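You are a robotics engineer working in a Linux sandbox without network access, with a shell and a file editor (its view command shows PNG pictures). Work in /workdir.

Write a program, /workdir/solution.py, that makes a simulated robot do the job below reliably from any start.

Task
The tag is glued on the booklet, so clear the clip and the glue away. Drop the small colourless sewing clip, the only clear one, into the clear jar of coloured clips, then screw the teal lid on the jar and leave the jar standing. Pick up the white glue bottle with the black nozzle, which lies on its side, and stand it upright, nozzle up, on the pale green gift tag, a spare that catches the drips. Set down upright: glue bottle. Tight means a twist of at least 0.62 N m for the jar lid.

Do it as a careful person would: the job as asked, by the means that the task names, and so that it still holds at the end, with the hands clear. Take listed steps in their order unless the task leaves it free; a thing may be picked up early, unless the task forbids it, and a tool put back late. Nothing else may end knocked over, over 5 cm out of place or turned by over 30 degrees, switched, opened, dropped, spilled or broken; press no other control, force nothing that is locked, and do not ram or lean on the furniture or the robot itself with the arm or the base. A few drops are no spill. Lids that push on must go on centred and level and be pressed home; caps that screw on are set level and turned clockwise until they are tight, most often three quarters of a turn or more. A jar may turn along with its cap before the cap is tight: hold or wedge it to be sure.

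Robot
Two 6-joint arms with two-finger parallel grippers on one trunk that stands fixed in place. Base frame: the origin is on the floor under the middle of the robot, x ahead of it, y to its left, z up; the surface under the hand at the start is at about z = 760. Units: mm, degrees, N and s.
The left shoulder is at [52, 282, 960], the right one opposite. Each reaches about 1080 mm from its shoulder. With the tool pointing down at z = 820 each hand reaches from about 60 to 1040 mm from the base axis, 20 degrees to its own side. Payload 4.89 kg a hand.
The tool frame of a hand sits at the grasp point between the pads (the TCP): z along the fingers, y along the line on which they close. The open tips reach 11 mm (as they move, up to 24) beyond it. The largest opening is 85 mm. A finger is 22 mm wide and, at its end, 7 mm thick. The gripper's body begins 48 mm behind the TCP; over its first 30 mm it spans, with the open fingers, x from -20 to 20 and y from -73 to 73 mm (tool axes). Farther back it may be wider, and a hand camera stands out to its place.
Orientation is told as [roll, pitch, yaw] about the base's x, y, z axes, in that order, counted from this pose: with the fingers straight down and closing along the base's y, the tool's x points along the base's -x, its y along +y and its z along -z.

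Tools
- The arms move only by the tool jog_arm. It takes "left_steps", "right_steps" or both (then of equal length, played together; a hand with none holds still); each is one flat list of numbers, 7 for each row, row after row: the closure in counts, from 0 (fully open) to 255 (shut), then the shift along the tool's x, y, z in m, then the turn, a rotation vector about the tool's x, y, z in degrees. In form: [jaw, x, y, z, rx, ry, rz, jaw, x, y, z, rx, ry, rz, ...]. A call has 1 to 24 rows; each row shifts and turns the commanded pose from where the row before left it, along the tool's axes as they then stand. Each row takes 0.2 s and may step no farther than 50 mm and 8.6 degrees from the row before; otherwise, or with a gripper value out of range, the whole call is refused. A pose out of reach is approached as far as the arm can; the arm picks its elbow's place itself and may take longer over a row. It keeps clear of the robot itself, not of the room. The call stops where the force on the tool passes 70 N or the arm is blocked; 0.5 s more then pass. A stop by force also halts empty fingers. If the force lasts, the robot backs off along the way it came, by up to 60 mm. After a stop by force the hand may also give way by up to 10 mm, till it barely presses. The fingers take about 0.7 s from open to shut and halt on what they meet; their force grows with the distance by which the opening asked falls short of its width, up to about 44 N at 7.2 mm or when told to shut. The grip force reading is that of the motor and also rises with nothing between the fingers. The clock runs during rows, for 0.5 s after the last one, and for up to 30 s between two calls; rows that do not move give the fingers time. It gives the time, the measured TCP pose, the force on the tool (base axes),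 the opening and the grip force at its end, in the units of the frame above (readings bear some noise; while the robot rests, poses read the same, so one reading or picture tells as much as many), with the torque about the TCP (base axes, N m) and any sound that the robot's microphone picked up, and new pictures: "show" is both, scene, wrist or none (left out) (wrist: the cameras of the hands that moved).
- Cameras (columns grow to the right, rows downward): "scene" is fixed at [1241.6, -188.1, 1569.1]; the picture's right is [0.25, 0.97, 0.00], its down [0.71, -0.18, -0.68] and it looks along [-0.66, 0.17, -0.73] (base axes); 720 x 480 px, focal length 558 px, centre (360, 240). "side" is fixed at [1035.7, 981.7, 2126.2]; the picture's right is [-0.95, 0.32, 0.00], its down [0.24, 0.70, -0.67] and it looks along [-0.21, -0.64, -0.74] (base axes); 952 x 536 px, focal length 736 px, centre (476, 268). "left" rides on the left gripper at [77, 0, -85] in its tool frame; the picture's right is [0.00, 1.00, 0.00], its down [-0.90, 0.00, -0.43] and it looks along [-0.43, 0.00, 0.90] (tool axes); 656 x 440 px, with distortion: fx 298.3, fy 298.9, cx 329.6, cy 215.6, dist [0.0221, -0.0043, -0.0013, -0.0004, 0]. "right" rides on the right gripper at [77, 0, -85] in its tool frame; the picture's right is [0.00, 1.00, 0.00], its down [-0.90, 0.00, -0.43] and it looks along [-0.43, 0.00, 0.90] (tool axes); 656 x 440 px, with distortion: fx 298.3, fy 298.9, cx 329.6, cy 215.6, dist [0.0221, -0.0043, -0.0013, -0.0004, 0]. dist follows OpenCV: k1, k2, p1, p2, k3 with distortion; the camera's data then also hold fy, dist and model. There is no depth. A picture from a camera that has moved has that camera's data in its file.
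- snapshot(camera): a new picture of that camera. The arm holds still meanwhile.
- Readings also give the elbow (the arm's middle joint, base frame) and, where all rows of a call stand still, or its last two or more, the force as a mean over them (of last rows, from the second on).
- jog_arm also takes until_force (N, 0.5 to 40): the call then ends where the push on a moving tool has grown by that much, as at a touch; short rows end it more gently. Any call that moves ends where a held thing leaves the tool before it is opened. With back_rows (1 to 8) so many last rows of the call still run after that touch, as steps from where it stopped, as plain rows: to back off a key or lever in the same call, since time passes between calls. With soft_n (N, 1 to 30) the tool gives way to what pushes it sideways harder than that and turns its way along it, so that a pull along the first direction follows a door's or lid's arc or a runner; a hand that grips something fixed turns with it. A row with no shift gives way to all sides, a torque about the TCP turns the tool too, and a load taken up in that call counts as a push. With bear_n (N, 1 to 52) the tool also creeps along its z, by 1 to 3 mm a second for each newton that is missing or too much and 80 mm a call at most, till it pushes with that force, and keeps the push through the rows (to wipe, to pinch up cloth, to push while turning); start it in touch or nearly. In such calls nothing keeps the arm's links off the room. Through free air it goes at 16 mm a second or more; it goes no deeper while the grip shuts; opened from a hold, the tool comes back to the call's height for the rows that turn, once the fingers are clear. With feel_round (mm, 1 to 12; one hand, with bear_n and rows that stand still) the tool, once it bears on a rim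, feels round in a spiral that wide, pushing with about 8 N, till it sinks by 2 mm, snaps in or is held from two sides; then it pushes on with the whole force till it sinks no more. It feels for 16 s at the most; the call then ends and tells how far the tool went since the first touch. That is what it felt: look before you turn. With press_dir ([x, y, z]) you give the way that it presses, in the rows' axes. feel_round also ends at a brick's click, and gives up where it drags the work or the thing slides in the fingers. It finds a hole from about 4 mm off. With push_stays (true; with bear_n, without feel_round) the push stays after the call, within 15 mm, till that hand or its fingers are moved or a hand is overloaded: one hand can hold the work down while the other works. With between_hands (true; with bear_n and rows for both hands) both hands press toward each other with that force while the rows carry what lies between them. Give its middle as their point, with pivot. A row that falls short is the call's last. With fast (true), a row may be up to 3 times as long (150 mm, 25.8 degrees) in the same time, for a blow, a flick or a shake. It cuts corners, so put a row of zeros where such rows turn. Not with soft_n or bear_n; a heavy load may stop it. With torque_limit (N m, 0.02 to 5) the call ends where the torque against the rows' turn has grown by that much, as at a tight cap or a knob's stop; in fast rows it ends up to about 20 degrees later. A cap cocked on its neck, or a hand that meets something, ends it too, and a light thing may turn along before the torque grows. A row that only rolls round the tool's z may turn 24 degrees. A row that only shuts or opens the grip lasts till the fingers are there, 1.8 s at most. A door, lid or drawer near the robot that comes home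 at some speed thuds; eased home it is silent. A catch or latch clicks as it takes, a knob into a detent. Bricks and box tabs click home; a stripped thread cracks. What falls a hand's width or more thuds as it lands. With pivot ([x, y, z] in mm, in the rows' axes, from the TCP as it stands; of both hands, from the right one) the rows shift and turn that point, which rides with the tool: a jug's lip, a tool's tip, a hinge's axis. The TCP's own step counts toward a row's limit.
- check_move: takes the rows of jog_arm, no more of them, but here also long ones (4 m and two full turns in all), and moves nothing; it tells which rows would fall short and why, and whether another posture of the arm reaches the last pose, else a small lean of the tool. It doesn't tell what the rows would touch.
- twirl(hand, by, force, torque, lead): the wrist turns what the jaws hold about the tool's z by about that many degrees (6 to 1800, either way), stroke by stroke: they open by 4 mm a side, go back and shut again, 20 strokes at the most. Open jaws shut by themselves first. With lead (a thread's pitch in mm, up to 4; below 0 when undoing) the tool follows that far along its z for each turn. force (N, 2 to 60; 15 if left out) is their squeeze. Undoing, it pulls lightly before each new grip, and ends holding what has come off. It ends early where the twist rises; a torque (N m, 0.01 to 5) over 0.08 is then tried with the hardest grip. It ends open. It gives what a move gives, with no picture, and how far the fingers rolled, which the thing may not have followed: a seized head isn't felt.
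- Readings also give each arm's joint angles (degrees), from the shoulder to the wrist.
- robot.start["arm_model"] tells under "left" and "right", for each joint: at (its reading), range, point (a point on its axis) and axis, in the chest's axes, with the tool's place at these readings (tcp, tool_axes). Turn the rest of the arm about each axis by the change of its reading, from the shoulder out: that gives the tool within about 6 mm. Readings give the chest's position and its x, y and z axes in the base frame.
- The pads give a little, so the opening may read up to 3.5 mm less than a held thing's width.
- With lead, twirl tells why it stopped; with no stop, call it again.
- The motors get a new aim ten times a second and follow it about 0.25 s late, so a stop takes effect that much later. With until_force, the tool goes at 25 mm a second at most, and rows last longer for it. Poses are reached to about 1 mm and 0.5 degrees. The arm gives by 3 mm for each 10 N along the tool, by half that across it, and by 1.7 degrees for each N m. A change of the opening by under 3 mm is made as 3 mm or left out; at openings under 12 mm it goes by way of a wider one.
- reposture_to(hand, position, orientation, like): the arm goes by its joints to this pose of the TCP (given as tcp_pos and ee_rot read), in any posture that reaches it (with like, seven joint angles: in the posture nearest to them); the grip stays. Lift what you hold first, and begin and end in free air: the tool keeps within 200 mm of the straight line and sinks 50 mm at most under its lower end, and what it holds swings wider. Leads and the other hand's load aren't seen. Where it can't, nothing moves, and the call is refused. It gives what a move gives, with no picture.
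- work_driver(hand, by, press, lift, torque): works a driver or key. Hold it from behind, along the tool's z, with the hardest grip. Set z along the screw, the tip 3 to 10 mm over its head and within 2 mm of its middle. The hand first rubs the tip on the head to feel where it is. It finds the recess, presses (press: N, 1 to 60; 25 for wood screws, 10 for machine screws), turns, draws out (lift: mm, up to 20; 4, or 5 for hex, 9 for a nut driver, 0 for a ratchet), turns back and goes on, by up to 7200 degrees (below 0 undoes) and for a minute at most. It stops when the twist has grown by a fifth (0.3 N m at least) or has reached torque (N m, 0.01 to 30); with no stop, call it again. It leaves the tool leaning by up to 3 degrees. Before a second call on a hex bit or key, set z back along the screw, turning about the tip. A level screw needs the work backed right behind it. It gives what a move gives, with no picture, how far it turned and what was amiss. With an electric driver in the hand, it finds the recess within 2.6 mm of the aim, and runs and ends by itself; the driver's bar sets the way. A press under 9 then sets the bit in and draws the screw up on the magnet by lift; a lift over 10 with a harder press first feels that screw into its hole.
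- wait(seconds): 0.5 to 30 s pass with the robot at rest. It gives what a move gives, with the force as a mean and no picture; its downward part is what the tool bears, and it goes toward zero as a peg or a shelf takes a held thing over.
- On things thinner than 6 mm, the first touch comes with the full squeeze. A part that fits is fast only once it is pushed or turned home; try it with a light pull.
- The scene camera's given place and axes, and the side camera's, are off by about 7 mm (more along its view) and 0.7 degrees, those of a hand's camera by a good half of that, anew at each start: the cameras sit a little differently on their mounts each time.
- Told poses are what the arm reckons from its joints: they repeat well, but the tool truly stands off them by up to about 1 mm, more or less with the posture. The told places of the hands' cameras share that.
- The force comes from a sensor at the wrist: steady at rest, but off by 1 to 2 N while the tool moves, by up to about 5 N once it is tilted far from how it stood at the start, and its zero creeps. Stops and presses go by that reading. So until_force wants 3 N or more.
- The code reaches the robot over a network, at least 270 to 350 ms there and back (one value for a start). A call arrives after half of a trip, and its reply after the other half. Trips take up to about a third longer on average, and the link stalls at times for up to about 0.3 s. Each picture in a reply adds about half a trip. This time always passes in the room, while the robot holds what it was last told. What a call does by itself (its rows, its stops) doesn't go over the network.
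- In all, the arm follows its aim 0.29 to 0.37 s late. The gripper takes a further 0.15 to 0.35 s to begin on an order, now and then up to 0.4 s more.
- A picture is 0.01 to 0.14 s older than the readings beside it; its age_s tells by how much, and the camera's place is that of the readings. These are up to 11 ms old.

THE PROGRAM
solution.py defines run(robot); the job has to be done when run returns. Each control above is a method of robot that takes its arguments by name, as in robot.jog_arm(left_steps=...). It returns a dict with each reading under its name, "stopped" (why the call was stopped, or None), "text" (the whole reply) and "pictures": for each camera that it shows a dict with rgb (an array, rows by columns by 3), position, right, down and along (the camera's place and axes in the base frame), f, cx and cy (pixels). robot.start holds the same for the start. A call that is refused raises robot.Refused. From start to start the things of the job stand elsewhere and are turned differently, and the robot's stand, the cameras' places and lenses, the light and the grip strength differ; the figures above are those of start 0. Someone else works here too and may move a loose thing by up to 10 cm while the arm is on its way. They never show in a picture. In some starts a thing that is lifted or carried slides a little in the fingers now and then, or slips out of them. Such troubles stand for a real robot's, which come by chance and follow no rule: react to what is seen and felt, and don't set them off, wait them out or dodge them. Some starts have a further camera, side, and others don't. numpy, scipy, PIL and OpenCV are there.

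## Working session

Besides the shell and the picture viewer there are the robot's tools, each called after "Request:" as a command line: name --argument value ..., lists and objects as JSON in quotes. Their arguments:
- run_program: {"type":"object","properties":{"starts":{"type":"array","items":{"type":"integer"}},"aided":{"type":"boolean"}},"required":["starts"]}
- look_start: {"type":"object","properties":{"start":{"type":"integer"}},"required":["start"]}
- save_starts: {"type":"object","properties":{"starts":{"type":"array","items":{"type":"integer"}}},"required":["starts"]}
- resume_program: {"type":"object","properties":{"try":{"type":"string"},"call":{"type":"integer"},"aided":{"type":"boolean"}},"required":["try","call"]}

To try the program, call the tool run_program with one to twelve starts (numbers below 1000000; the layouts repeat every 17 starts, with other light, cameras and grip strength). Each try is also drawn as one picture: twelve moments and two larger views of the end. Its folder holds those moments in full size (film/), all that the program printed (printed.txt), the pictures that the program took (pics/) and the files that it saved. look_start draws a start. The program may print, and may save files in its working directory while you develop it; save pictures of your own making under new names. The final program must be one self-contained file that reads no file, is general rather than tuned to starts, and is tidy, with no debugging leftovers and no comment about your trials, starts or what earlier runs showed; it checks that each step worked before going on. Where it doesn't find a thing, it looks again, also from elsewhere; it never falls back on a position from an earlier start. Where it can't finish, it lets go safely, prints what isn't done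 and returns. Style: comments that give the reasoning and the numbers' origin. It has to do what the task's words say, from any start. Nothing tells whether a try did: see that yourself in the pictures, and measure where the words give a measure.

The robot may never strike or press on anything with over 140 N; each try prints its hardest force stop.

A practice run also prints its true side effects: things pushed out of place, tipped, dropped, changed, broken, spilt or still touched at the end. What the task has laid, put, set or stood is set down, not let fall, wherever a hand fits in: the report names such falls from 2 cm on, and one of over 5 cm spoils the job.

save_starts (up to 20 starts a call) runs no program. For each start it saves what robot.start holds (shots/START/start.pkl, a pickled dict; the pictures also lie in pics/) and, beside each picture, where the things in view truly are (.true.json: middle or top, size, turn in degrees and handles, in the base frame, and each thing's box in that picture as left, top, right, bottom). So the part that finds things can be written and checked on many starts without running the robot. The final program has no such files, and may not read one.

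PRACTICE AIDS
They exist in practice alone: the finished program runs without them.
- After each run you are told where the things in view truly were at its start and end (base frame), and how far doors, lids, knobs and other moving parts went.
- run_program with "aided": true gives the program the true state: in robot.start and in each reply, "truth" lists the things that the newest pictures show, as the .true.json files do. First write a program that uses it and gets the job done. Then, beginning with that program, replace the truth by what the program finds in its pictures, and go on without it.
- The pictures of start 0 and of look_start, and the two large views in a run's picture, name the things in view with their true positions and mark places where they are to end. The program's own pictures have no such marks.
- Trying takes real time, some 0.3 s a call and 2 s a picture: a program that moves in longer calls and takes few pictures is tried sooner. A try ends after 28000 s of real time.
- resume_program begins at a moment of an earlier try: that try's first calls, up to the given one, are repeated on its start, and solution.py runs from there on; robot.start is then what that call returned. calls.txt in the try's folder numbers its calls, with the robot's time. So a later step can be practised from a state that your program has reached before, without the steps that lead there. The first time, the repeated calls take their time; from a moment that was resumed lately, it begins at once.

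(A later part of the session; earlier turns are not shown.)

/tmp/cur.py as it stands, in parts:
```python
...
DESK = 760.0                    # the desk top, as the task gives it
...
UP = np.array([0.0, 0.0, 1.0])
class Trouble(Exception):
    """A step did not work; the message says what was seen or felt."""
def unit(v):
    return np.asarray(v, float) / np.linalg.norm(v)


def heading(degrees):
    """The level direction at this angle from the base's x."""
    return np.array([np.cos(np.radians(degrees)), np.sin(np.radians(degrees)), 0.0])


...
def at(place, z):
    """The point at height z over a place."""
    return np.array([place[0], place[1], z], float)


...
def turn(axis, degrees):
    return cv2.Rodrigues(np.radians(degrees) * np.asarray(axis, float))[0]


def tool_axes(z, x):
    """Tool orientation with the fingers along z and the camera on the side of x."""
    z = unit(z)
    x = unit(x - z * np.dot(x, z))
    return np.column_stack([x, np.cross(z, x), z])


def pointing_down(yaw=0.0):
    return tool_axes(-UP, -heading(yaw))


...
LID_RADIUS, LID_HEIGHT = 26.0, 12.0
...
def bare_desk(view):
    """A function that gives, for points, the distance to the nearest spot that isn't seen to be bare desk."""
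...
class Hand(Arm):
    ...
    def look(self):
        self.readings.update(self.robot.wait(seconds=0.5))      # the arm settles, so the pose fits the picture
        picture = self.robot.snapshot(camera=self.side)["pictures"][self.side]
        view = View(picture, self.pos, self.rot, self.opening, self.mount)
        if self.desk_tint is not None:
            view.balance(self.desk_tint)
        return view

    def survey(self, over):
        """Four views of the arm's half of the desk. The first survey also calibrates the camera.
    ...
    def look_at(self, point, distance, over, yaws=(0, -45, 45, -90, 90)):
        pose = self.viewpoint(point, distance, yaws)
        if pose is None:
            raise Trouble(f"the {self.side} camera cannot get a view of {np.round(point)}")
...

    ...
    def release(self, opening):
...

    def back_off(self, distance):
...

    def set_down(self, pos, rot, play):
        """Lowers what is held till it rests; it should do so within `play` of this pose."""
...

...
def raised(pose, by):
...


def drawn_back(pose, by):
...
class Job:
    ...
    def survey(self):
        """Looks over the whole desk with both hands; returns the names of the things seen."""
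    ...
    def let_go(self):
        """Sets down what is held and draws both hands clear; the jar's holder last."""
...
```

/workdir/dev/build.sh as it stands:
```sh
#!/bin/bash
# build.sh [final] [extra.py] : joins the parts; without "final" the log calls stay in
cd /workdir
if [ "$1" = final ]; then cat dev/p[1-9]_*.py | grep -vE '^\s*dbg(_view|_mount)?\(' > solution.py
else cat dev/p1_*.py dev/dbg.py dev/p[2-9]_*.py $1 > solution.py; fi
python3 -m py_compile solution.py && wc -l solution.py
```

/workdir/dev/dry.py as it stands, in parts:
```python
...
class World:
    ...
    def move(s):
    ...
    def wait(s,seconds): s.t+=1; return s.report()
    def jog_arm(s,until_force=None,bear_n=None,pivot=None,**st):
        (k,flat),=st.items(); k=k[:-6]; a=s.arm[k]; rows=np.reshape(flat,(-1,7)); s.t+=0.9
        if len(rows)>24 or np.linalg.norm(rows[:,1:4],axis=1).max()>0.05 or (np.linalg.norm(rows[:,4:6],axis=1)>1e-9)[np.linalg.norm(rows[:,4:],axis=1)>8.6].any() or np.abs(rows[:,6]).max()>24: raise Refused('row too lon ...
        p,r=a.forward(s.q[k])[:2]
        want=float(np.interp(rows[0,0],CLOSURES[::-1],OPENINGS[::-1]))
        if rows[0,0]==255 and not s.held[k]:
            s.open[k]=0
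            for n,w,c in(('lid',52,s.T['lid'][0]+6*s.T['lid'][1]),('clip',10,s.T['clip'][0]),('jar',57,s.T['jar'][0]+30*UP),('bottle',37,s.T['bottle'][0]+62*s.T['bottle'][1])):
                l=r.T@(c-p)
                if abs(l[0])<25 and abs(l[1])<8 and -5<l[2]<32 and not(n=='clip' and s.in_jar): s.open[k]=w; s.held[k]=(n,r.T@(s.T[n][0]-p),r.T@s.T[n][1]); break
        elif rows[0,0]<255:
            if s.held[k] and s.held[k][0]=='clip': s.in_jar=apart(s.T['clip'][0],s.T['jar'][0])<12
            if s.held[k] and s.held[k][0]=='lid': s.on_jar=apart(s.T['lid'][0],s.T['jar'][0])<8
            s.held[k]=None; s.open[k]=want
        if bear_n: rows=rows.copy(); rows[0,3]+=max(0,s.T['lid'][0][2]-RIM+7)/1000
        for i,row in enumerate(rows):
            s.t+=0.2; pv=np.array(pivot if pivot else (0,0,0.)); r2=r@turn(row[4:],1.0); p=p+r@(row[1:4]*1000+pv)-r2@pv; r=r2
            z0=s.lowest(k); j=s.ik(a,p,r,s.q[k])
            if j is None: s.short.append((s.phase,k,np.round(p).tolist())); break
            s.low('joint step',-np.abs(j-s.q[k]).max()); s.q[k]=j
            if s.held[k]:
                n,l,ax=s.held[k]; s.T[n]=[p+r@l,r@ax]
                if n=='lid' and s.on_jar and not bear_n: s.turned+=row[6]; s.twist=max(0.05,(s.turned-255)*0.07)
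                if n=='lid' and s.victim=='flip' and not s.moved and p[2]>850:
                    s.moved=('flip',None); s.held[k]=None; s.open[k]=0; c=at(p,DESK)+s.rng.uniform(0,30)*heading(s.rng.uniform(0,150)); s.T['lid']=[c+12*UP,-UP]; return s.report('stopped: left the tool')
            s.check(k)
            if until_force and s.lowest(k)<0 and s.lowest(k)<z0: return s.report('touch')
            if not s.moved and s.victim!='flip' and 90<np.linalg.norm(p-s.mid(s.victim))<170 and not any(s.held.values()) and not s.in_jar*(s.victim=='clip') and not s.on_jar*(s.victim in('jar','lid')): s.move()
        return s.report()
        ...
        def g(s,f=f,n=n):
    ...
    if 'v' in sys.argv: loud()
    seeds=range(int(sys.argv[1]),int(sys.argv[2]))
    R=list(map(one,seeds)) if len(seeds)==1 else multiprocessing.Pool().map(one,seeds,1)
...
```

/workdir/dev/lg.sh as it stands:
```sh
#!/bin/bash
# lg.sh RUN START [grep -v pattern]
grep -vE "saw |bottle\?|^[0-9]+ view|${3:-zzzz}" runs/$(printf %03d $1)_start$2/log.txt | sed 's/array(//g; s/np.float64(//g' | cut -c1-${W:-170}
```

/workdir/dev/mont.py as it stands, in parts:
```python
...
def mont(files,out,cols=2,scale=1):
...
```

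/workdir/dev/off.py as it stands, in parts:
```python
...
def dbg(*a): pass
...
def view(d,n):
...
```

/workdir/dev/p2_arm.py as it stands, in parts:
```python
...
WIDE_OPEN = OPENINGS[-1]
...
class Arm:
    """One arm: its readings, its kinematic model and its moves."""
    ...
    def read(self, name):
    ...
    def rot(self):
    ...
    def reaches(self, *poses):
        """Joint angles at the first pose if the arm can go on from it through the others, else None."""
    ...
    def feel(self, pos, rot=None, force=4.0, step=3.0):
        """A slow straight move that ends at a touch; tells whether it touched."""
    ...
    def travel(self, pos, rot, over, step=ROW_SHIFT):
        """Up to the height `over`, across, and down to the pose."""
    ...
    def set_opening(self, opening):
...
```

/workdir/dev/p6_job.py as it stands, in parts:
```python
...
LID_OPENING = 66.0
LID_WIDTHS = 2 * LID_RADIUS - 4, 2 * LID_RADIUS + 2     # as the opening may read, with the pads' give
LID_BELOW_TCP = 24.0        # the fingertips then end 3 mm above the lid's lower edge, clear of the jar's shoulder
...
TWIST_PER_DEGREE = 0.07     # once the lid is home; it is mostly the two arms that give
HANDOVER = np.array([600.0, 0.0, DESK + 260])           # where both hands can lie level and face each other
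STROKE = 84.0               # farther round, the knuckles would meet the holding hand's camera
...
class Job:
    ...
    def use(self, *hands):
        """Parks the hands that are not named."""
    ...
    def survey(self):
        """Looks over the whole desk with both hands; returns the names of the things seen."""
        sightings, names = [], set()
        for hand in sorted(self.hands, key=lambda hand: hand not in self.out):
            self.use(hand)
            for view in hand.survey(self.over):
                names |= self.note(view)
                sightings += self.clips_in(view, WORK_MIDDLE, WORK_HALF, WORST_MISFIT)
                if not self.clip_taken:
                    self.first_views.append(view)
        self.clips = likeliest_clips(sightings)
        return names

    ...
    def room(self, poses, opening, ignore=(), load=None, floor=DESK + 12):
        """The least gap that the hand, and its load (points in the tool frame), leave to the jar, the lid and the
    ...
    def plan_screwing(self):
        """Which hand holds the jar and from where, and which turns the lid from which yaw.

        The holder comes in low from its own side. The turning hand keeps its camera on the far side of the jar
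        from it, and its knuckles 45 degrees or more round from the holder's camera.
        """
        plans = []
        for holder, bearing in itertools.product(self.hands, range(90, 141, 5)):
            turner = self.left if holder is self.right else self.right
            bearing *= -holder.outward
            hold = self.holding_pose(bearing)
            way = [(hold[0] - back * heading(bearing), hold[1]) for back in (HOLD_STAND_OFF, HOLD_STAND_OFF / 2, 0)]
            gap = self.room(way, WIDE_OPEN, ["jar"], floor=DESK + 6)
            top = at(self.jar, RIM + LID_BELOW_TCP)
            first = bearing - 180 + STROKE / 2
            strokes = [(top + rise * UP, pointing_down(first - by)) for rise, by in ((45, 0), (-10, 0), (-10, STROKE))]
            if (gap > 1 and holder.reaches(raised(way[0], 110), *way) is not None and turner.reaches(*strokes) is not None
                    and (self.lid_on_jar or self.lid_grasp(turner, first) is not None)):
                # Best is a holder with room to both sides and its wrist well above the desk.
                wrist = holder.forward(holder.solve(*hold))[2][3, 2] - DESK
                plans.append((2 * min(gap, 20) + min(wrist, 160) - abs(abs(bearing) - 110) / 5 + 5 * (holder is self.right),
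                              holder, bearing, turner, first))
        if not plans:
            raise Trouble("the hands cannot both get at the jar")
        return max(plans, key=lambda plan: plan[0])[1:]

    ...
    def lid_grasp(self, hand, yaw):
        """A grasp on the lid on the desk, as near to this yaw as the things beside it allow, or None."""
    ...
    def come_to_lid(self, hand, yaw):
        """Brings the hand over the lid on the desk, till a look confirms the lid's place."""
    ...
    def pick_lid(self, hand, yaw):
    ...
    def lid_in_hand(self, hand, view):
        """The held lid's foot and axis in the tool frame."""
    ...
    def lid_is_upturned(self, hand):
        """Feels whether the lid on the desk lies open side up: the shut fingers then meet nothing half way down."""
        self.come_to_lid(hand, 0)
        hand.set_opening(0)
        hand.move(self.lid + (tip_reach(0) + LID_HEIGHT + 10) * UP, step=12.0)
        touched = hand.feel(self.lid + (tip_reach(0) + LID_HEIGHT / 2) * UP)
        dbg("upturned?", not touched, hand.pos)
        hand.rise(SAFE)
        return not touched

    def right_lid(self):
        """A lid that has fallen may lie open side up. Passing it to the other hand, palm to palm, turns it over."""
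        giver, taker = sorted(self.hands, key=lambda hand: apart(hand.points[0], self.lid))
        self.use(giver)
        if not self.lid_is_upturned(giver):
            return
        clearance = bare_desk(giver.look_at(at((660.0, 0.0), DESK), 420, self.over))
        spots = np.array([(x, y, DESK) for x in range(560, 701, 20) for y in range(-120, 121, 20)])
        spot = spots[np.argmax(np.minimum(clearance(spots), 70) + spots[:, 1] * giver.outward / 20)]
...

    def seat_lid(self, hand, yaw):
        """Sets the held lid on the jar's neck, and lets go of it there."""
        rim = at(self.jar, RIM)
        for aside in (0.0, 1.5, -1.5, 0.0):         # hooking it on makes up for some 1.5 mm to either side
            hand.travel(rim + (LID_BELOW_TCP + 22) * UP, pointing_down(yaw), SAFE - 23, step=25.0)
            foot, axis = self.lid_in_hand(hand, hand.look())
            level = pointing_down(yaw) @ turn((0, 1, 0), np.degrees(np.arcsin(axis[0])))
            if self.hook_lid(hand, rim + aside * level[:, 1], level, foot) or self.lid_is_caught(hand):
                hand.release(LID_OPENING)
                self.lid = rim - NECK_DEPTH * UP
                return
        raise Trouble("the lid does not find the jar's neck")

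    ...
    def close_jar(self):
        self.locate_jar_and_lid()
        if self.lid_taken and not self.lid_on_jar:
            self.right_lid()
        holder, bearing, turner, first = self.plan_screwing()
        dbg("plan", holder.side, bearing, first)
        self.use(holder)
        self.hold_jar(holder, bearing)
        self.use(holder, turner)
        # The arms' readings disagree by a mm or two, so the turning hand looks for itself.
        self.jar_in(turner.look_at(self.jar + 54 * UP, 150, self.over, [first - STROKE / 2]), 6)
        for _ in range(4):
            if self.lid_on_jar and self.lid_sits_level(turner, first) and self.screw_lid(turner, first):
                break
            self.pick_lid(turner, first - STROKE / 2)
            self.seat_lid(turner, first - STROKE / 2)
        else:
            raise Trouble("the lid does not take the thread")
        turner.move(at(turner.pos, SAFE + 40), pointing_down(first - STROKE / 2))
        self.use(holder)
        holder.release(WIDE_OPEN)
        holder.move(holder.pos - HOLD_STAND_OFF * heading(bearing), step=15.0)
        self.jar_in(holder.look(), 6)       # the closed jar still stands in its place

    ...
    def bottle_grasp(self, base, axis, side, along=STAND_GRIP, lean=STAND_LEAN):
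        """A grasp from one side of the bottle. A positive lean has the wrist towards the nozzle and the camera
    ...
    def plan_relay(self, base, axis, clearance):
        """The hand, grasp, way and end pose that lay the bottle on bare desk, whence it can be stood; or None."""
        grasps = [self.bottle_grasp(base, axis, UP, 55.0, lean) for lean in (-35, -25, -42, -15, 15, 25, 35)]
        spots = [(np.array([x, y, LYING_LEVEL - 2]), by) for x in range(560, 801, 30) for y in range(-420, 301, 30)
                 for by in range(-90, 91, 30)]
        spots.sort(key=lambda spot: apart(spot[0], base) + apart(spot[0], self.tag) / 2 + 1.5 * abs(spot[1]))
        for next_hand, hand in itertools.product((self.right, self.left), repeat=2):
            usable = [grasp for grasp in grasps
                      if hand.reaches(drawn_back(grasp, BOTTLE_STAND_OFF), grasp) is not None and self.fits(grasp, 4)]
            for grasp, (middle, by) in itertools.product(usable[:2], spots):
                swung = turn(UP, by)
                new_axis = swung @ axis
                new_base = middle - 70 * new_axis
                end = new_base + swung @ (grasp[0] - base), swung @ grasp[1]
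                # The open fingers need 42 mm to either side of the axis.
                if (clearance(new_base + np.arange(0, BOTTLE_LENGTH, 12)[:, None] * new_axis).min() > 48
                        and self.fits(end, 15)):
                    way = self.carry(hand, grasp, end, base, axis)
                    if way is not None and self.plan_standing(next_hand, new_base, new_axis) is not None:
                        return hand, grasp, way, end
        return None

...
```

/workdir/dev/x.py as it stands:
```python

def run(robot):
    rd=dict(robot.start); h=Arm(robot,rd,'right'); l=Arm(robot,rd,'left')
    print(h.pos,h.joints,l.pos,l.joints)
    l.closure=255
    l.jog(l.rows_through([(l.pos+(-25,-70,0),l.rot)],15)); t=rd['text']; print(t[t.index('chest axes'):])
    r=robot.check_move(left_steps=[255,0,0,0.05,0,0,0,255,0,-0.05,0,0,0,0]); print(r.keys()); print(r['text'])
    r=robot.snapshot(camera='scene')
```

```bash
cd /workdir && python3 - <<'EOF'
p='dev/p6_job.py'; s=open(p).read()
old=s[s.index("    def right_lid(self):"):s.index("    def seat_lid(self")]
new='''    def hand_over(self, giver, taker, rest):
        """Passes the held lid to the other hand, palm to palm, which turns it over; rest is where it is to go."""
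        # A level tool across the body would put both wrists straight, so the common axis slopes and points ahead.
        along = unit(heading(-70 * giver.outward) - np.tan(np.radians(25)) * UP)
        giver.travel(HANDOVER, tool_axes(along, -UP), self.over, step=25.0)
        foot, _ = self.lid_in_hand(giver, giver.look())
        # The two pairs of fingers stand crosswise, and each reaches 9 mm over the lid from its own side.
        grasp = (giver.pos + giver.rot @ foot + (LID_BELOW_TCP - LID_HEIGHT) * along,
                 tool_axes(-along, giver.outward * giver.rot[:, 1]))
        self.use(giver, taker)
        taker.set_opening(LID_OPENING)
        taker.travel(*drawn_back(grasp, 110), self.over)
        taker.move(*drawn_back(grasp, 30), step=15.0)
        if taker.feel(*grasp, force=6.0, step=5.0):
            raise Trouble("the hands met before the lid was between the fingers")
        taker.grasp("lid", *LID_WIDTHS)
        taker.taken_at = rest
        giver.release(LID_OPENING)
        giver.back_off(110)
        self.use(taker)

    def ready_lid(self, bearing, turner):
        """A lid that has fallen or been moved may lie open side up, or where the hand that holds the jar would be
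        in the way. It is then laid right side up on the turning hand's side of the jar."""
        hand, other = sorted(self.hands, key=lambda hand: (self.lid_grasp(hand, 0) is None, hand is not turner))
        upturned = self.lid_taken and self.lid_is_upturned(hand)
        if not upturned and hand is turner and (self.lid - self.jar) @ heading(bearing) > 70:
            return
        self.use(hand)
        best = self.jar + 130 * heading(bearing)
        clearance = bare_desk(hand.look_at(best, 420, self.over))
        spots = np.array([best + along * heading(bearing) + aside * heading(bearing + 90)
                          for along in range(-40, 81, 20) for aside in range(-160, 161, 20)])
        # The open fingers need 45 mm round the lid's middle.
        order = np.argsort(np.linalg.norm(spots - best, axis=1) + 20 * np.maximum(50 - clearance(spots), 0))
        poses = ((spots[k] + LID_BELOW_TCP * UP, pointing_down()) for k in order)
        rest = next((pose for pose in poses if self.room([pose], LID_OPENING, ["lid"]) > 10
                     and all(arm.reaches(raised(pose, 45), pose) is not None for arm in self.hands)), None)
        if rest is None:
            raise Trouble("there is no room for the lid beside the jar")
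        self.pick_lid(hand, 0)
        if upturned:
            self.hand_over(hand, other, rest)
            hand = other
        hand.travel(*raised(rest, 40), self.over, step=25.0)
        hand.set_down(*rest, 8.0)
        hand.release(LID_OPENING)
        self.lid = at(rest[0], DESK)

'''
s=s.replace(old,new)
s=s.replace('''        self.come_to_lid(hand, 0)
        hand.set_opening(0)
''','''        self.use(hand)
        self.come_to_lid(hand, 0)
        hand.set_opening(0)
''')
s=s.replace('''        if self.lid_taken and not self.lid_on_jar:
            self.right_lid()
        holder, bearing, turner, first = self.plan_screwing()
        dbg("plan", holder.side, bearing, first)
''','''        holder, bearing, turner, first = self.plan_screwing()
        dbg("plan", holder.side, bearing, first)
        if not self.lid_on_jar:
            self.ready_lid(bearing, turner)
''')
s=s.replace('''gap = self.room(way, WIDE_OPEN, ["jar"], floor=DESK + 6)''','''gap = self.room(way, WIDE_OPEN, ["jar", "lid"], floor=DESK + 6)''')
s=s.replace('''            if (gap > 1 and holder.reaches(raised(way[0], 110), *way) is not None and turner.reaches(*strokes) is not None
                    and (self.lid_on_jar or self.lid_grasp(turner, first) is not None)):
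''','''            if gap > 1 and holder.reaches(raised(way[0], 110), *way) is not None and turner.reaches(*strokes) is not None:
''')
s=s.replace('''HANDOVER = np.array([600.0, 0.0, DESK + 260])           # where both hands can lie level and face each other''','''HANDOVER = np.array([550.0, 0.0, DESK + 320])           # where the hands can face each other, well above the desk''')
s=s.replace('''        grasps = [self.bottle_grasp(base, axis, UP, 55.0, lean) for lean in (-35, -25, -42, -15, 15, 25, 35)]
''','''        # Best over its weight; nearer the base where the arm is too short for that.
        grasps = [self.bottle_grasp(base, axis, UP, along, lean)
                  for along in (55.0, 35.0) for lean in (-35, -25, -42, -15, 15, 25, 35, -50)]
''')
open(p,'w').write(s)
EOF
python3 - <<'EOF'
exec(open('/workdir/dev/off.py').read())
for o in (1,-1):
    d=unit(heading(-70*o)-np.tan(np.radians(25))*UP); g=tool_axes(d,UP)@turn(UP,180*o); t=g@turn((1,0,0),180)@turn(UP,-90*o)
    print(np.abs(g-tool_axes(d,-UP)).max(),np.abs(t-tool_axes(-d,o*g[:,1])).max())
EOF
export OMP_NUM_THREADS=1; time python3 dev/dry.py 0 170 2>&1 | cut -c1-330
```

```text
1.1102230246251565e-16 1.1102230246251565e-16
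1.1102230246251565e-16 1.6653345369377348e-16
4 False ('flip', None) 461 5 {'hand-lid': (0, 'close_jar', 160), 'link-lid': (-58, 'close_jar', 162)} [] [' screw the lid on the jar; stand the glue bottle on the green tag.', ' the left arm was stopped: left the tool.', ' the lid is no longer in sight.', ' the lid is nowhere to be seen.']
9 False ('flip', None) 462 5 {'hand-lid': (0, 'close_jar', 160), 'link-lid': (-46, 'close_jar', 162)} [] [' screw the lid on the jar; stand the glue bottle on the green tag.', ' the left arm was stopped: left the tool.', ' the lid is no longer in sight.', ' the lid is nowhere to be seen.']
12 False ('flip', None) 460 5 {'hand-lid': (0, 'close_jar', 160), 'link-lid': (-58, 'close_jar', 161)} [] [' screw the lid on the jar; stand the glue bottle on the green tag.', ' the left arm was stopped: left the tool.', ' the lid is no longer in sight.', ' the lid is nowhere to be seen.']
25 False ('flip', None) 459 5 {'hand-lid': (0, 'close_jar', 159), 'link-lid': (-50, 'close_jar', 161)} [] [' screw the lid on the jar; stand the glue bottle on the green tag.', ' the left arm was stopped: left the tool.', ' the lid is no longer in sight.', ' the lid is nowhere to be seen.']
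32 False ('flip', None) 462 5 {'hand-lid': (0, 'close_jar', 159), 'link-lid': (-58, 'close_jar', 161)} [] [' screw the lid on the jar; stand the glue bottle on the green tag.', ' the left arm was stopped: left the tool.', ' the lid is no longer in sight.', ' the lid is nowhere to be seen.']
47 False ('bottle', [1053.0, 0.0]) 309 6 {} [] [' stand the glue bottle on the green tag.', ' the bottle is not where it should be.', ' there is no way to bring the bottle to the tag.']
49 False ('flip', None) 464 5 {'hand-lid': (0, 'close_jar', 161), 'link-lid': (-51, 'close_jar', 163)} [] [' screw the lid on the jar; stand the glue bottle on the green tag.', ' the left arm was stopped: left the tool.', ' the lid is no longer in sight.', ' the lid is nowhere to be seen.']
51 False ('flip', None) 461 5 {'hand-lid': (0, 'close_jar', 160), 'link-lid': (-58, 'close_jar', 162)} [] [' screw the lid on the jar; stand the glue bottle on the green tag.', ' the left arm was stopped: left the tool.', ' the lid is no longer in sight.', ' the lid is nowhere to be seen.']
54 False ('jar', [818.0, 121.0]) 135 2 {} [] [' screw the lid on the jar; stand the glue bottle on the green tag.', ' the hands cannot both get at the jar.']
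63 False ('flip', None) 462 5 {'hand-lid': (0, 'close_jar', 161), 'link-lid': (-55, 'close_jar', 163)} [] [' screw the lid on the jar; stand the glue bottle on the green tag.', ' the left arm was stopped: left the tool.', ' the lid is no longer in sight.', ' the lid is nowhere to be seen.']
64 False ('flip', None) 462 5 {'hand-lid': (0, 'close_jar', 160), 'link-lid': (-58, 'close_jar', 162)} [] [' screw the lid on the jar; stand the glue bottle on the green tag.', ' the left arm was stopped: left the tool.', ' the lid is no longer in sight.', ' the lid is nowhere to be seen.']
79 False ('flip', None) 461 5 {'hand-lid': (0, 'close_jar', 160), 'link-lid': (-58, 'close_jar', 162)} [] [' screw the lid on the jar; stand the glue bottle on the green tag.', ' the left arm was stopped: left the tool.', ' the lid is no longer in sight.', ' the lid is nowhere to be seen.']
85 False ('flip', None) 462 5 {'hand-lid': (0, 'close_jar', 160), 'link-lid': (-57, 'close_jar', 162)} [] [' screw the lid on the jar; stand the glue bottle on the green tag.', ' the left arm was stopped: left the tool.', ' the lid is no longer in sight.', ' the lid is nowhere to be seen.']
88 False ('flip', None) 459 5 {'hand-lid': (0, 'close_jar', 158), 'link-lid': (-46, 'close_jar', 160)} [] [' screw the lid on the jar; stand the glue bottle on the green tag.', ' the left arm was stopped: left the tool.', ' the lid is no longer in sight.', ' the lid is nowhere to be seen.']
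92 False ('flip', None) 452 5 {'hand-lid': (0, 'close_jar', 152), 'link-lid': (-58, 'close_jar', 154)} [] [' screw the lid on the jar; stand the glue bottle on the green tag.', ' the left arm was stopped: left the tool.', ' the lid is no longer in sight.', ' the lid is nowhere to be seen.']
94 False ('flip', None) 461 5 {'hand-lid': (0, 'close_jar', 160), 'link-lid': (-58, 'close_jar', 162)} [] [' screw the lid on the jar; stand the glue bottle on the green tag.', ' the left arm was stopped: left the tool.', ' the lid is no longer in sight.', ' the lid is nowhere to be seen.']
105 False ('flip', None) 460 5 {'hand-lid': (0, 'close_jar', 159), 'link-lid': (-47, 'close_jar', 161)} [] [' screw the lid on the jar; stand the glue bottle on the green tag.', ' the left arm was stopped: left the tool.', ' the lid is no longer in sight.', ' the lid is nowhere to be seen.']
107 False ('flip', None) 460 5 {'hand-lid': (0, 'close_jar', 159), 'link-lid': (-41, 'close_jar', 161)} [] [' screw the lid on the jar; stand the glue bottle on the green tag.', ' the left arm was stopped: left the tool.', ' the lid is no longer in sight.', ' the lid is nowhere to be seen.']
108 False ('flip', None) 470 5 {'hand-lid': (0, 'close_jar', 166), 'link-lid': (-55, 'close_jar', 168)} [] [' screw the lid on the jar; stand the glue bottle on the green tag.', ' the left arm was stopped: left the tool.', ' the lid is no longer in sight.', ' the lid is nowhere to be seen.']
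114 False ('flip', None) 462 5 {'hand-lid': (0, 'close_jar', 160), 'link-lid': (-48, 'close_jar', 162)} [] [' screw the lid on the jar; stand the glue bottle on the green tag.', ' the left arm was stopped: left the tool.', ' the lid is no longer in sight.', ' the lid is nowhere to be seen.']
115 False ('jar', [891.0, 30.0]) 138 2 {} [] [' screw the lid on the jar; stand the glue bottle on the green tag.', ' the hands cannot both get at the jar.']
124 True ('tag', [590.0, -443.0]) 327 3 {} [('stand_bottle', 'right', [484.0, -443.0, 901.0]), ('stand_bottle', 'right', [484.0, -443.0, 901.0])] 
135 False ('flip', None) 453 5 {'hand-lid': (0, 'close_jar', 151), 'link-lid': (-41, 'close_jar', 153)} [] [' screw the lid on the jar; stand the glue bottle on the green tag.', ' the left arm was stopped: left the tool.', ' the lid is no longer in sight.', ' the lid is nowhere to be seen.']
151 False ('flip', None) 463 5 {'hand-lid': (0, 'close_jar', 161), 'link-lid': (-48, 'close_jar', 163)} [] [' screw the lid on the jar; stand the glue bottle on the green tag.', ' the left arm was stopped: left the tool.', ' the lid is no longer in sight.', ' the lid is nowhere to be seen.']
155 False ('flip', None) 455 5 {'hand-lid': (0, 'close_jar', 154), 'link-lid': (-50, 'close_jar', 156)} [] [' screw the lid on the jar; stand the glue bottle on the green tag.', ' the left arm was stopped: left the tool.', ' the lid is no longer in sight.', ' the lid is nowhere to be seen.']
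157 False ('flip', None) 461 5 {'hand-lid': (0, 'close_jar', 160), 'link-lid': (-58, 'close_jar', 162)} [] [' screw the lid on the jar; stand the glue bottle on the green tag.', ' the left arm was stopped: left the tool.', ' the lid is no longer in sight.', ' the lid is nowhere to be seen.']
162 False ('flip', None) 460 5 {'hand-lid': (0, 'close_jar', 160), 'link-lid': (-52, 'close_jar', 162)} [] [' screw the lid on the jar; stand the glue bottle on the green tag.', ' the left arm was stopped: left the tool.', ' the lid is no longer in sight.', ' the lid is nowhere to be seen.']
165 False ('flip', None) 463 5 {'hand-lid': (0, 'close_jar', 162), 'link-lid': (-45, 'close_jar', 162)} [] [' screw the lid on the jar; stand the glue bottle on the green tag.', ' the left arm was stopped: left the tool.', ' the lid is no longer in sight.', ' the lid is nowhere to be seen.']
167 False ('flip', None) 461 5 {'hand-lid': (0, 'close_jar', 160), 'link-lid': (-58, 'close_jar', 162)} [] [' screw the lid on the jar; stand the glue bottle on the green tag.', ' the left arm was stopped: left the tool.', ' the lid is no longer in sight.', ' the lid is nowhere to be seen.']
142 of 170 ok; cpu max 6
{'link-link': 77, 'link-hand': 31, 'link-desk': 12, 'hand-desk': 8, 'hand-jar': 2, 'hand-lid': 0, 'hand-bottle': 7, 'link-jar': 28, 'link-bottle': 35, 'link-lid': -58, 'joint step': -20}
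real	4m7.696s
user	8m6.870s
sys	0m0.276s
```

```bash
cd /workdir && python3 dev/dry.py 4 5 v 2>&1 | grep -v "saw\|   turn" | sed -n 6,30p | cut -c1-200;  python3 dev/dry.py 124 125 v 2>&1 | grep -v "saw\|   turn" | tail -14 | cut -c1-200; python3 dev/dry.py 47 48 v 2>&1 | grep -v "   turn" | tail -24 | head -12 | cut -c1-200
```

```text
plan right 110.0 -28.0
jar_in 0.1 [750.  30. 760.] [750.  30. 760.]
jar_in 0.1 [750.  30. 760.] [750.  30. 760.]
grasp jar 57.0 [752.74  22.48 789.  ]
jar_in 0.1 [750.  30. 760.] [750.  30. 760.]
over lid [750. 160. 760.] [750. 160. 760.]
grasp lid 52.0 [749.99 160.   784.  ]
Could not screw the lid on the jar: the left arm was stopped: left the tool.
TROUBLE the left arm was stopped: left the tool
plan right 110.0 -28.0
over lid [749.95 162.43 760.  ] [749.95 162.43 760.  ]
upturned? True [749.94 162.43 790.1 ]
over lid None [749.95 162.43 760.  ]
Could not screw the lid on the jar: the lid is no longer in sight.
TROUBLE the lid is no longer in sight
Could not screw the lid on the jar: the lid is nowhere to be seen.
TROUBLE the lid is nowhere to be seen
Could not screw the lid on the jar: the lid is nowhere to be seen.
TROUBLE the lid is nowhere to be seen
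Could not screw the lid on the jar: the lid is nowhere to be seen.
TROUBLE the lid is nowhere to be seen
Could not screw the lid on the jar: the lid is nowhere to be seen.
TROUBLE the lid is nowhere to be seen
Not done: screw the lid on the jar; stand the glue bottle on the green tag.
4 False ('flip', None) 461 5 {'hand-lid': (0, 'close_jar', 160), 'link-lid': (-58, 'close_jar', 162)} [] ['']
grasp bottle 37.0 [887.06  43.37 790.82]
set_down True [-0.05 -0.01 -0.44] [0. 0. 0.] [0. 0. 0.]
grasp bottle 37.0 [682.67 -85.97 788.41]
bottle in hand (array([ 639.03, -371.  ,  785.04]), array([-0., -0.,  1.])) [ 639. -371.  760.] [ 639. -371.  760.]
set_down True [-0.01  0.01 -0.4 ] [0. 0. 0.] [0. 0. 0.]
grasp bottle 37.0 [ 629.15 -370.98  834.48]
bottle in hand (array([ 590.13, -443.47,  785.01]), array([-0.,  0.,  1.])) [ 590.12 -443.46  760.  ] [ 590.12 -443.46  760.  ]
set_down True [-0.02  0.01 -2.  ] [0. 0. 0.] [0. 0. 0.]
miss [ 19.66   0.   -13.77] [-0.  0. -0.]
miss [ 19.66   0.   -13.77] [-0.  0. -0.]
Done.
124 True ('tag', [590.0, -443.0]) 327 3 {} [('stand_bottle', 'right', [484.0, -443.0, 901.0]), ('stand_bottle', 'right', [484.0, -443.0, 901.0])] 
1 of 1 ok; cpu max 3
{'link-link': 85, 'link-hand': 31, 'link-desk': 13, 'hand-desk': 8, 'hand-jar': 2, 'hand-lid': 23, 'hand-bottle': 31, 'link-jar': 47, 'link-bottle': 53, 'link-lid': 96, 'joint step': -20}
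  saw bottle (array([1014.17,  -57.93,  781.  ]), array([0.56, 0.83, 0.  ]))
  saw tag [ 774. -271.  760.]
  saw tag [ 774. -271.  760.]
Could not stand the glue bottle on the green tag: there is no way to bring the bottle to the tag.
TROUBLE there is no way to bring the bottle to the tag
  saw bottle (array([1014.17,  -57.93,  781.  ]), array([0.56, 0.83, 0.  ]))
  saw tag [ 774. -271.  760.]
  saw tag [ 774. -271.  760.]
Could not stand the glue bottle on the green tag: there is no way to bring the bottle to the tag.
TROUBLE there is no way to bring the bottle to the tag
  saw bottle (array([1014.17,  -57.93,  781.  ]), array([0.56, 0.83, 0.  ]))
  saw tag [ 774. -271.  760.]
```

```bash
cd /workdir && sed -i 's/if rows\[0,0\]==255 and not s.held\[k\]:/if rows[0,0]==255 and not s.held[k] and s.open[k]>0:/; s/    seeds=range(int(sys.argv\[1\]),int(sys.argv\[2\]))/    seeds=[k for k in range(int(sys.argv[1]),int(sys.argv[2])) if len(sys.argv)<4 or sys.argv[3]=="v" or World(k).victim in sys.argv[3]]/' dev/dry.py; export OMP_NUM_THREADS=1; time python3 dev/dry.py 0 170 flip 2>&1 | cut -c1-300 | tail -12
```

```text
25 of 25 ok; cpu max 5
{'link-link': 80, 'link-hand': 31, 'link-desk': 12, 'hand-desk': 8, 'hand-jar': 2, 'hand-lid': 23, 'hand-bottle': 13, 'link-jar': 32, 'link-bottle': 53, 'link-lid': 96, 'joint step': -19}
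real	0m54.846s
user	1m44.430s
sys	0m0.249s
```

```bash
cd /workdir && cat > dev/res.py <<'EOF'

# ---- practice only: goes on from a resumed moment
def run(robot):
    class R:
        Refused=robot.Refused
        def __getattr__(s,k): return getattr(robot,k)
    r=R(); r.start=dict(robot.start); r.start['pictures']={k:robot.snapshot(camera=k)['pictures'][k] for k in('left','right')}
    job=Job(r); job.survey(); PREP(job)
    for name in STEPS:
        for _ in range(4):
            try:
                getattr(job,name)(); break
            except (Trouble,robot.Refused) as t:
                print(name,t); dbg('TROUBLE',t); job.let_go()
    job.let_go()
EOF
(cat dev/res.py; cat <<'EOF'
STEPS=['close_jar']
def PREP(job): job.lid_taken=True
EOF
) > dev/x.py; dev/build.sh dev/x.py
```

```text
1672 solution.py
```

Request:
resume_program --try "023_start33" --call 114

```text
start 33: the program ran to its end; ended at 627 s after 209 calls; force stops 0; side effects: clip jar/cap on the floor; clip jar/cap was dropped, not set down; picture: runs/028_start33/film.png
truly, at the start (base frame, mm): sewing clip middle [850.0, 24.0, 765.0], turned -112.0 degrees; clip jar middle [750.0, 30.0, 793.0], turned -90.0 degrees; glue bottle middle [951.0, 14.0, 782.0], turned 146.0 degrees; plain gift tag middle [657.0, -307.0, 760.0], turned -39.0 degrees; jar lid middle [750.0, 160.0, 766.0], turned -90.0 degrees; clip jaw middle [749.0, 26.0, 789.0], turned to -0.0 degrees (shut 0.0, open 32.0); sewing clip middle [752.0, 28.0, 789.0], turned -90.0 degrees; sewing clip middle [750.0, 38.0, 779.0], turned 0.0 degrees; sewing clip middle [750.0, 25.0, 779.0], turned 0.0 degrees; clip jaw middle [737.0, 28.0, 769.0], turned to -0.0 degrees (shut 0.0, open 32.0); sewing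 clip middle [739.0, 30.0, 769.0], turned -90.0 degrees; tag end middle [640.0, -328.0, 760.0], turned to 0.0 degrees (shut 0.0, open 80.0); clip jaw middle [752.0, 22.0, 779.0], turned to -0.0 degrees (shut 0.0, open 32.0); clip jaw middle [762.0, 28.0, 769.0], turned to -0.0 degrees (shut 0.0, open 32.0); sewing clip middle [764.0, 30.0, 769.0], turned -90.0 degrees
truly, at the end (base frame, mm): sewing clip middle [732.0, 23.0, 777.0], turned -160.0 degrees; clip jar middle [750.0, 30.0, 793.0], turned -90.0 degrees; glue bottle middle [951.0, 14.0, 782.0], turned 146.0 degrees; plain gift tag middle [657.0, -307.0, 760.0], turned -39.0 degrees
truly, parts that move: clip jaw turns from 0 (shut) to 32 (open) degrees: -0 at the start, -0 to -0 on the way, -0 at the end; clip jaw turns from 0 (shut) to 32 (open) degrees: -0 at the start, -0 to -0 on the way, -0 at the end; tag end turns from 0 (shut) to 80 (open) degrees: 0 at the start, 0 to 0 on the way, 0 at the end; clip jaw turns from 0 (shut) to 32 (open) degrees: -0 at the start, -0 to -0 on the way, -0 at the end; clip jaw turns from 0 (shut) to 32 (open) degrees: -0 at the start, -0 to -0 on the way, -0 at the end; clip jaw turns from 0 (shut) to 32 (open) degrees: -0 at the start, -0 to -0 on the way, -0 at the end; clip jaw turns from 0 (shut) to 32 (open) degrees: 2 at the start, 2 to 2 on the way, 2 at the end; tin lid turns from 0 (shut) to 115 (open) degrees: -0 at the start, -0 to -0 on the way, -0 at the end
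close_jar the left arm was stopped in row 11 (right hand): the held thing left the tool; the commanded pose is now the measured one
close_jar the lid is nowhere to be seen
close_jar the lid is nowhere to be seen
close_jar the lid is nowhere to be seen
```

```bash
cd /workdir && dev/lg.sh 28 33 | head -30; awk '$2>270 && $2<345' runs/028_start33/calls.txt | tr '\n' ';'; grep " view " runs/028_start33/log.txt | head -16
```

```text
231 mount left [78.48, -1.03, -85.7, -19.8, -19.41, 88.66]
264 mount right [76.73, -0.31, -80.38, -20.47, -19.79, 88.78]
272 plan right 110.0 -28.0
285 over lid [747.38, 151.04, 760.0] [746.93, 151.05, 760.0]
291 upturned? True [747.4, 151.2, 790.1]
304 over lid [747.56, 150.92, 760.0] [747.38, 151.04, 760.0]
311 grasp lid 52.1 [748.2, 151.5, 784.8]
319 near [1.74, -3.17, 0.52] 0.957
319 lid in hand [-1.98, 0.56, 27.02] [0.05, 0.0, -1.0]
336 grasp lid 49.7 [562.9, -35.5, 1063.7]
340 miss [1.61, -1.92, -4.89] [-0.16, -0.4, 0.25]
344 TROUBLE the left arm was stopped in row 11 (right hand): the held thing left the tool; the commanded pose is now the measured one
440 TROUBLE the lid is nowhere to be seen
530 TROUBLE the lid is nowhere to be seen
594 miss [-2.0, -0.8, -2.5] [-0.2, 0.2, -0.0]
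618 TROUBLE the lid is nowhere to be seen
147 271.2 s jog_arm;148 272.5 s wait;149 272.7 s snapshot;150 278.1 s jog_arm;151 279.2 s jog_arm;152 282.6 s jog_arm;153 284.1 s jog_arm;154 285.4 s wait;155 285.6 s snapshot;156 287.9 s jog_arm;157 289.2 s jog_arm;158 291.3 s jog_arm;159 293.2 s jog_arm;160 295.2 s jog_arm;161 296.5 s wait;162 296.8 s snapshot;163 299.0 s jog_arm;164 300.9 s jog_arm;165 302.4 s jog_arm;166 303.7 s wait;167 304.0 s snapshot;168 305.6 s jog_arm;169 306.9 s jog_arm;170 309.0 s jog_arm;171 311.1 s jog_arm;172 312.7 s jog_arm;173 313.8 s jog_arm;174 317.3 s jog_arm;175 318.6 s wait;176 318.9 s snapshot;177 321.4 s jog_arm;178 327.1 s jog_arm;179 329.2 s jog_arm;180 331.2 s jog_arm;181 333.3 s jog_arm;182 335.6 s jog_arm;183 338.0 s jog_arm;184 340.4 s jog_arm;185 341.5 s jog_arm;186 344.4 s jog_arm;213 view 1 left [619.8, 200.5, 1020.7]
217 view 2 left [830.2, 159.7, 949.0]
222 view 3 left [840.1, 150.3, 959.5]
231 view 4 left [780.0, 59.7, 960.0]
244 view 5 right [620.2, -200.0, 1019.4]
249 view 6 right [829.6, -160.7, 952.7]
255 view 7 right [840.8, -150.5, 960.0]
264 view 8 right [779.9, -59.9, 959.1]
272 view 9 right [757.1, 30.6, 1012.7]
285 view 10 left [747.5, 151.4, 824.7]
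296 view 11 left [697.3, 153.0, 1085.6]
304 view 12 left [747.4, 150.5, 823.6]
319 view 13 left [549.9, 0.1, 1080.1]
364 view 14 left [757.3, 32.0, 1006.3]
368 view 15 left [756.4, 151.6, 1006.5]
374 view 16 left [746.2, 159.5, 1007.1]
```

View /workdir/runs/028_start33/film.png

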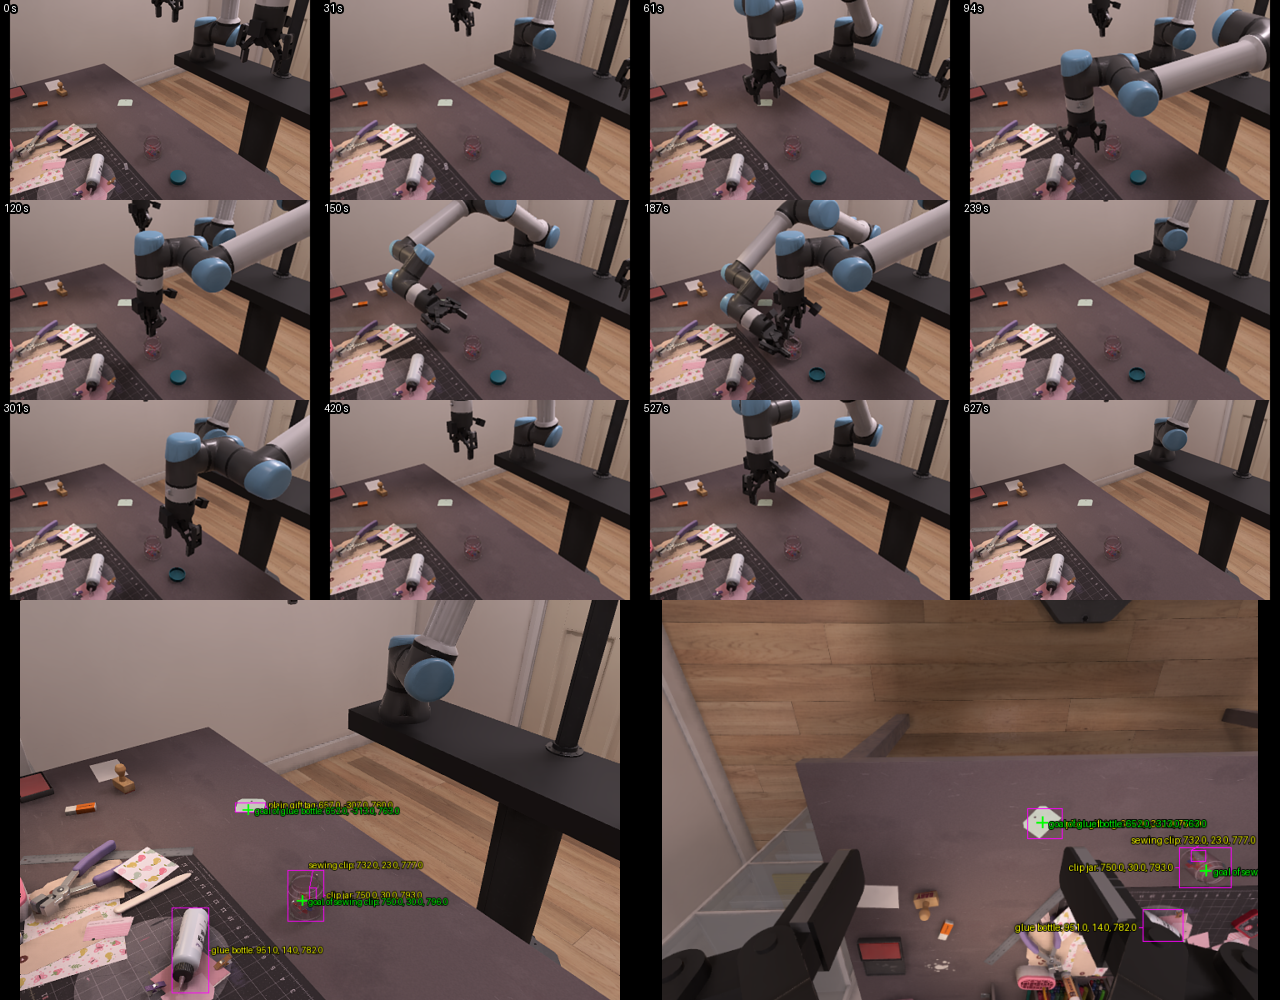

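```bash
cd /workdir && cat > dev/x.py <<'EOF'

def run(robot):
    rd=dict(robot.start); h=Arm(robot,rd,'right'); l=Arm(robot,rd,'left'); h.closure=255; l.closure=57
    def show(tag):
        rd.update(robot.wait(seconds=0.5))
        print(tag,l.pos,h.pos,l.rot.T@(h.pos-l.pos),l.opening,h.opening,h.read('gripper_force'),l.read('wrist_force'),h.read('wrist_force'))
        for c in('left','right'): Image.fromarray(robot.snapshot(camera=c)['pictures'][c]['rgb']).save(f'{tag}_{c}.png')
    from PIL import Image
    show('a'); l.set_opening(66); show('b'); l.move(l.pos-40*l.rot[:,2],step=15); show('c'); robot.wait(seconds=6); show('d')
EOF
dev/build.sh dev/x.py
```

```text
1664 solution.py
```

Request:
resume_program --try "028_start33" --call 182

```text
start 33: the program crashed; ended at 344 s after 8 calls; force stops 0; side effects: clip jar/cap on the floor; clip jar/cap was dropped, not set down; picture: runs/029_start33/film.png
truly, at the start (base frame, mm): sewing clip middle [850.0, 24.0, 765.0], turned -112.0 degrees; clip jar middle [750.0, 30.0, 793.0], turned -90.0 degrees; glue bottle middle [951.0, 14.0, 782.0], turned 146.0 degrees; plain gift tag middle [657.0, -307.0, 760.0], turned -39.0 degrees; jar lid middle [750.0, 160.0, 766.0], turned -90.0 degrees; clip jaw middle [749.0, 26.0, 789.0], turned to -0.0 degrees (shut 0.0, open 32.0); sewing clip middle [752.0, 28.0, 789.0], turned -90.0 degrees; sewing clip middle [750.0, 38.0, 779.0], turned 0.0 degrees; sewing clip middle [750.0, 25.0, 779.0], turned 0.0 degrees; clip jaw middle [737.0, 28.0, 769.0], turned to -0.0 degrees (shut 0.0, open 32.0); sewing clip middle [739.0, 30.0, 769.0], turned -90.0 degrees; tag end middle [640.0, -328.0, 760.0], turned to 0.0 degrees (shut 0.0, open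 80.0); clip jaw middle [752.0, 22.0, 779.0], turned to -0.0 degrees (shut 0.0, open 32.0); clip jaw middle [762.0, 28.0, 769.0], turned to -0.0 degrees (shut 0.0, open 32.0); sewing clip middle [764.0, 30.0, 769.0], turned -90.0 degrees
truly, at the end (base frame, mm): sewing clip middle [732.0, 23.0, 777.0], turned -160.0 degrees; clip jar middle [750.0, 30.0, 793.0], turned -90.0 degrees; glue bottle middle [951.0, 14.0, 782.0], turned 146.0 degrees; plain gift tag middle [657.0, -307.0, 760.0], turned -39.0 degrees; clip jaw middle [751.0, 29.0, 789.0], turned to -0.0 degrees (shut 0.0, open 32.0); sewing clip middle [753.0, 31.0, 789.0], turned -87.0 degrees; sewing clip middle [752.0, 38.0, 779.0], turned -1.0 degrees; clip jaw middle [750.0, 32.0, 769.0], turned to -0.0 degrees (shut 0.0, open 32.0); clip jaw middle [762.0, 28.0, 769.0], turned to -0.0 degrees (shut 0.0, open 32.0); sewing clip middle [764.0, 30.0, 769.0], turned -91.0 degrees; tag end middle [640.0, -328.0, 760.0], turned to 0.0 degrees (shut 0.0, open 80.0)
truly, parts that move: clip jaw turns from 0 (shut) to 32 (open) degrees: -0 at the start, -0 to -0 on the way, -0 at the end; clip jaw turns from 0 (shut) to 32 (open) degrees: -0 at the start, -0 to -0 on the way, -0 at the end; tag end turns from 0 (shut) to 80 (open) degrees: 0 at the start, 0 to 0 on the way, 0 at the end; clip jaw turns from 0 (shut) to 32 (open) degrees: -0 at the start, -0 to -0 on the way, -0 at the end; clip jaw turns from 0 (shut) to 32 (open) degrees: -0 at the start, -0 to -0 on the way, -0 at the end; clip jaw turns from 0 (shut) to 32 (open) degrees: -0 at the start, -0 to -0 on the way, -0 at the end; clip jaw turns from 0 (shut) to 32 (open) degrees: -0 at the start, -0 to -0 on the way, -0 at the end; clip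 jaw turns from 0 (shut) to 32 (open) degrees: -0 at the start, -0 to -0 on the way, -0 at the end
a [ 549.2    0.8 1083.4] [ 562.9  -35.4 1063.6] [ 1.9  0.5 43.4] 52.1 49.7 34.1 [ 0.4 -1.8  6.1] [-3.   2.4  5.4]
b [ 549.     1.3 1085.7] [ 562.6  -34.7 1065.3] [ 2.4  0.5 43.5] 66.1 49.7 33.0 [ 2.6 -3.  -2.1] [-4.5  4.   7.6]
Traceback (most recent call last):
  File "solution.py", line 1664, in run
    show('a'); l.set_opening(66); show('b'); l.move(l.pos-40*l.rot[:,2],step=15); show('c'); robot.wait(seconds=6); show('d')
                                             ~~~~~~^^^^^^^^^^^^^^^^^^^^^^^^^^^^^
  File "solution.py", line 217, in move
    self.follow([(np.asarray(pos, float), self.rot if rot is None else rot)], step)
    ~~~~~~~~~~~^^^^^^^^^^^^^^^^^^^^^^^^^^^^^^^^^^^^^^^^^^^^^^^^^^^^^^^^^^^^^^^^^^^^
  File "solution.py", line 208, in follow
    raise Trouble(f"the {self.side} arm was {stopped}")
<run_path>.Trouble: the left arm was stopped in row 1 (right hand): the held thing left the tool; the commanded pose is now the measured one
```

```bash
cd /workdir && python3 - <<'EOF'
exec(open('/workdir/dev/off.py').read())
d='runs/029_start33/'
ims=[np.array(Image.open(d+f)) for f in('a_left.png','a_right.png','b_left.png','b_right.png')]+[view('runs/028_start33',13).rgb]
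mont(ims,'view/a.png',2,1.0)
EOF
```

```text
(no output)
```

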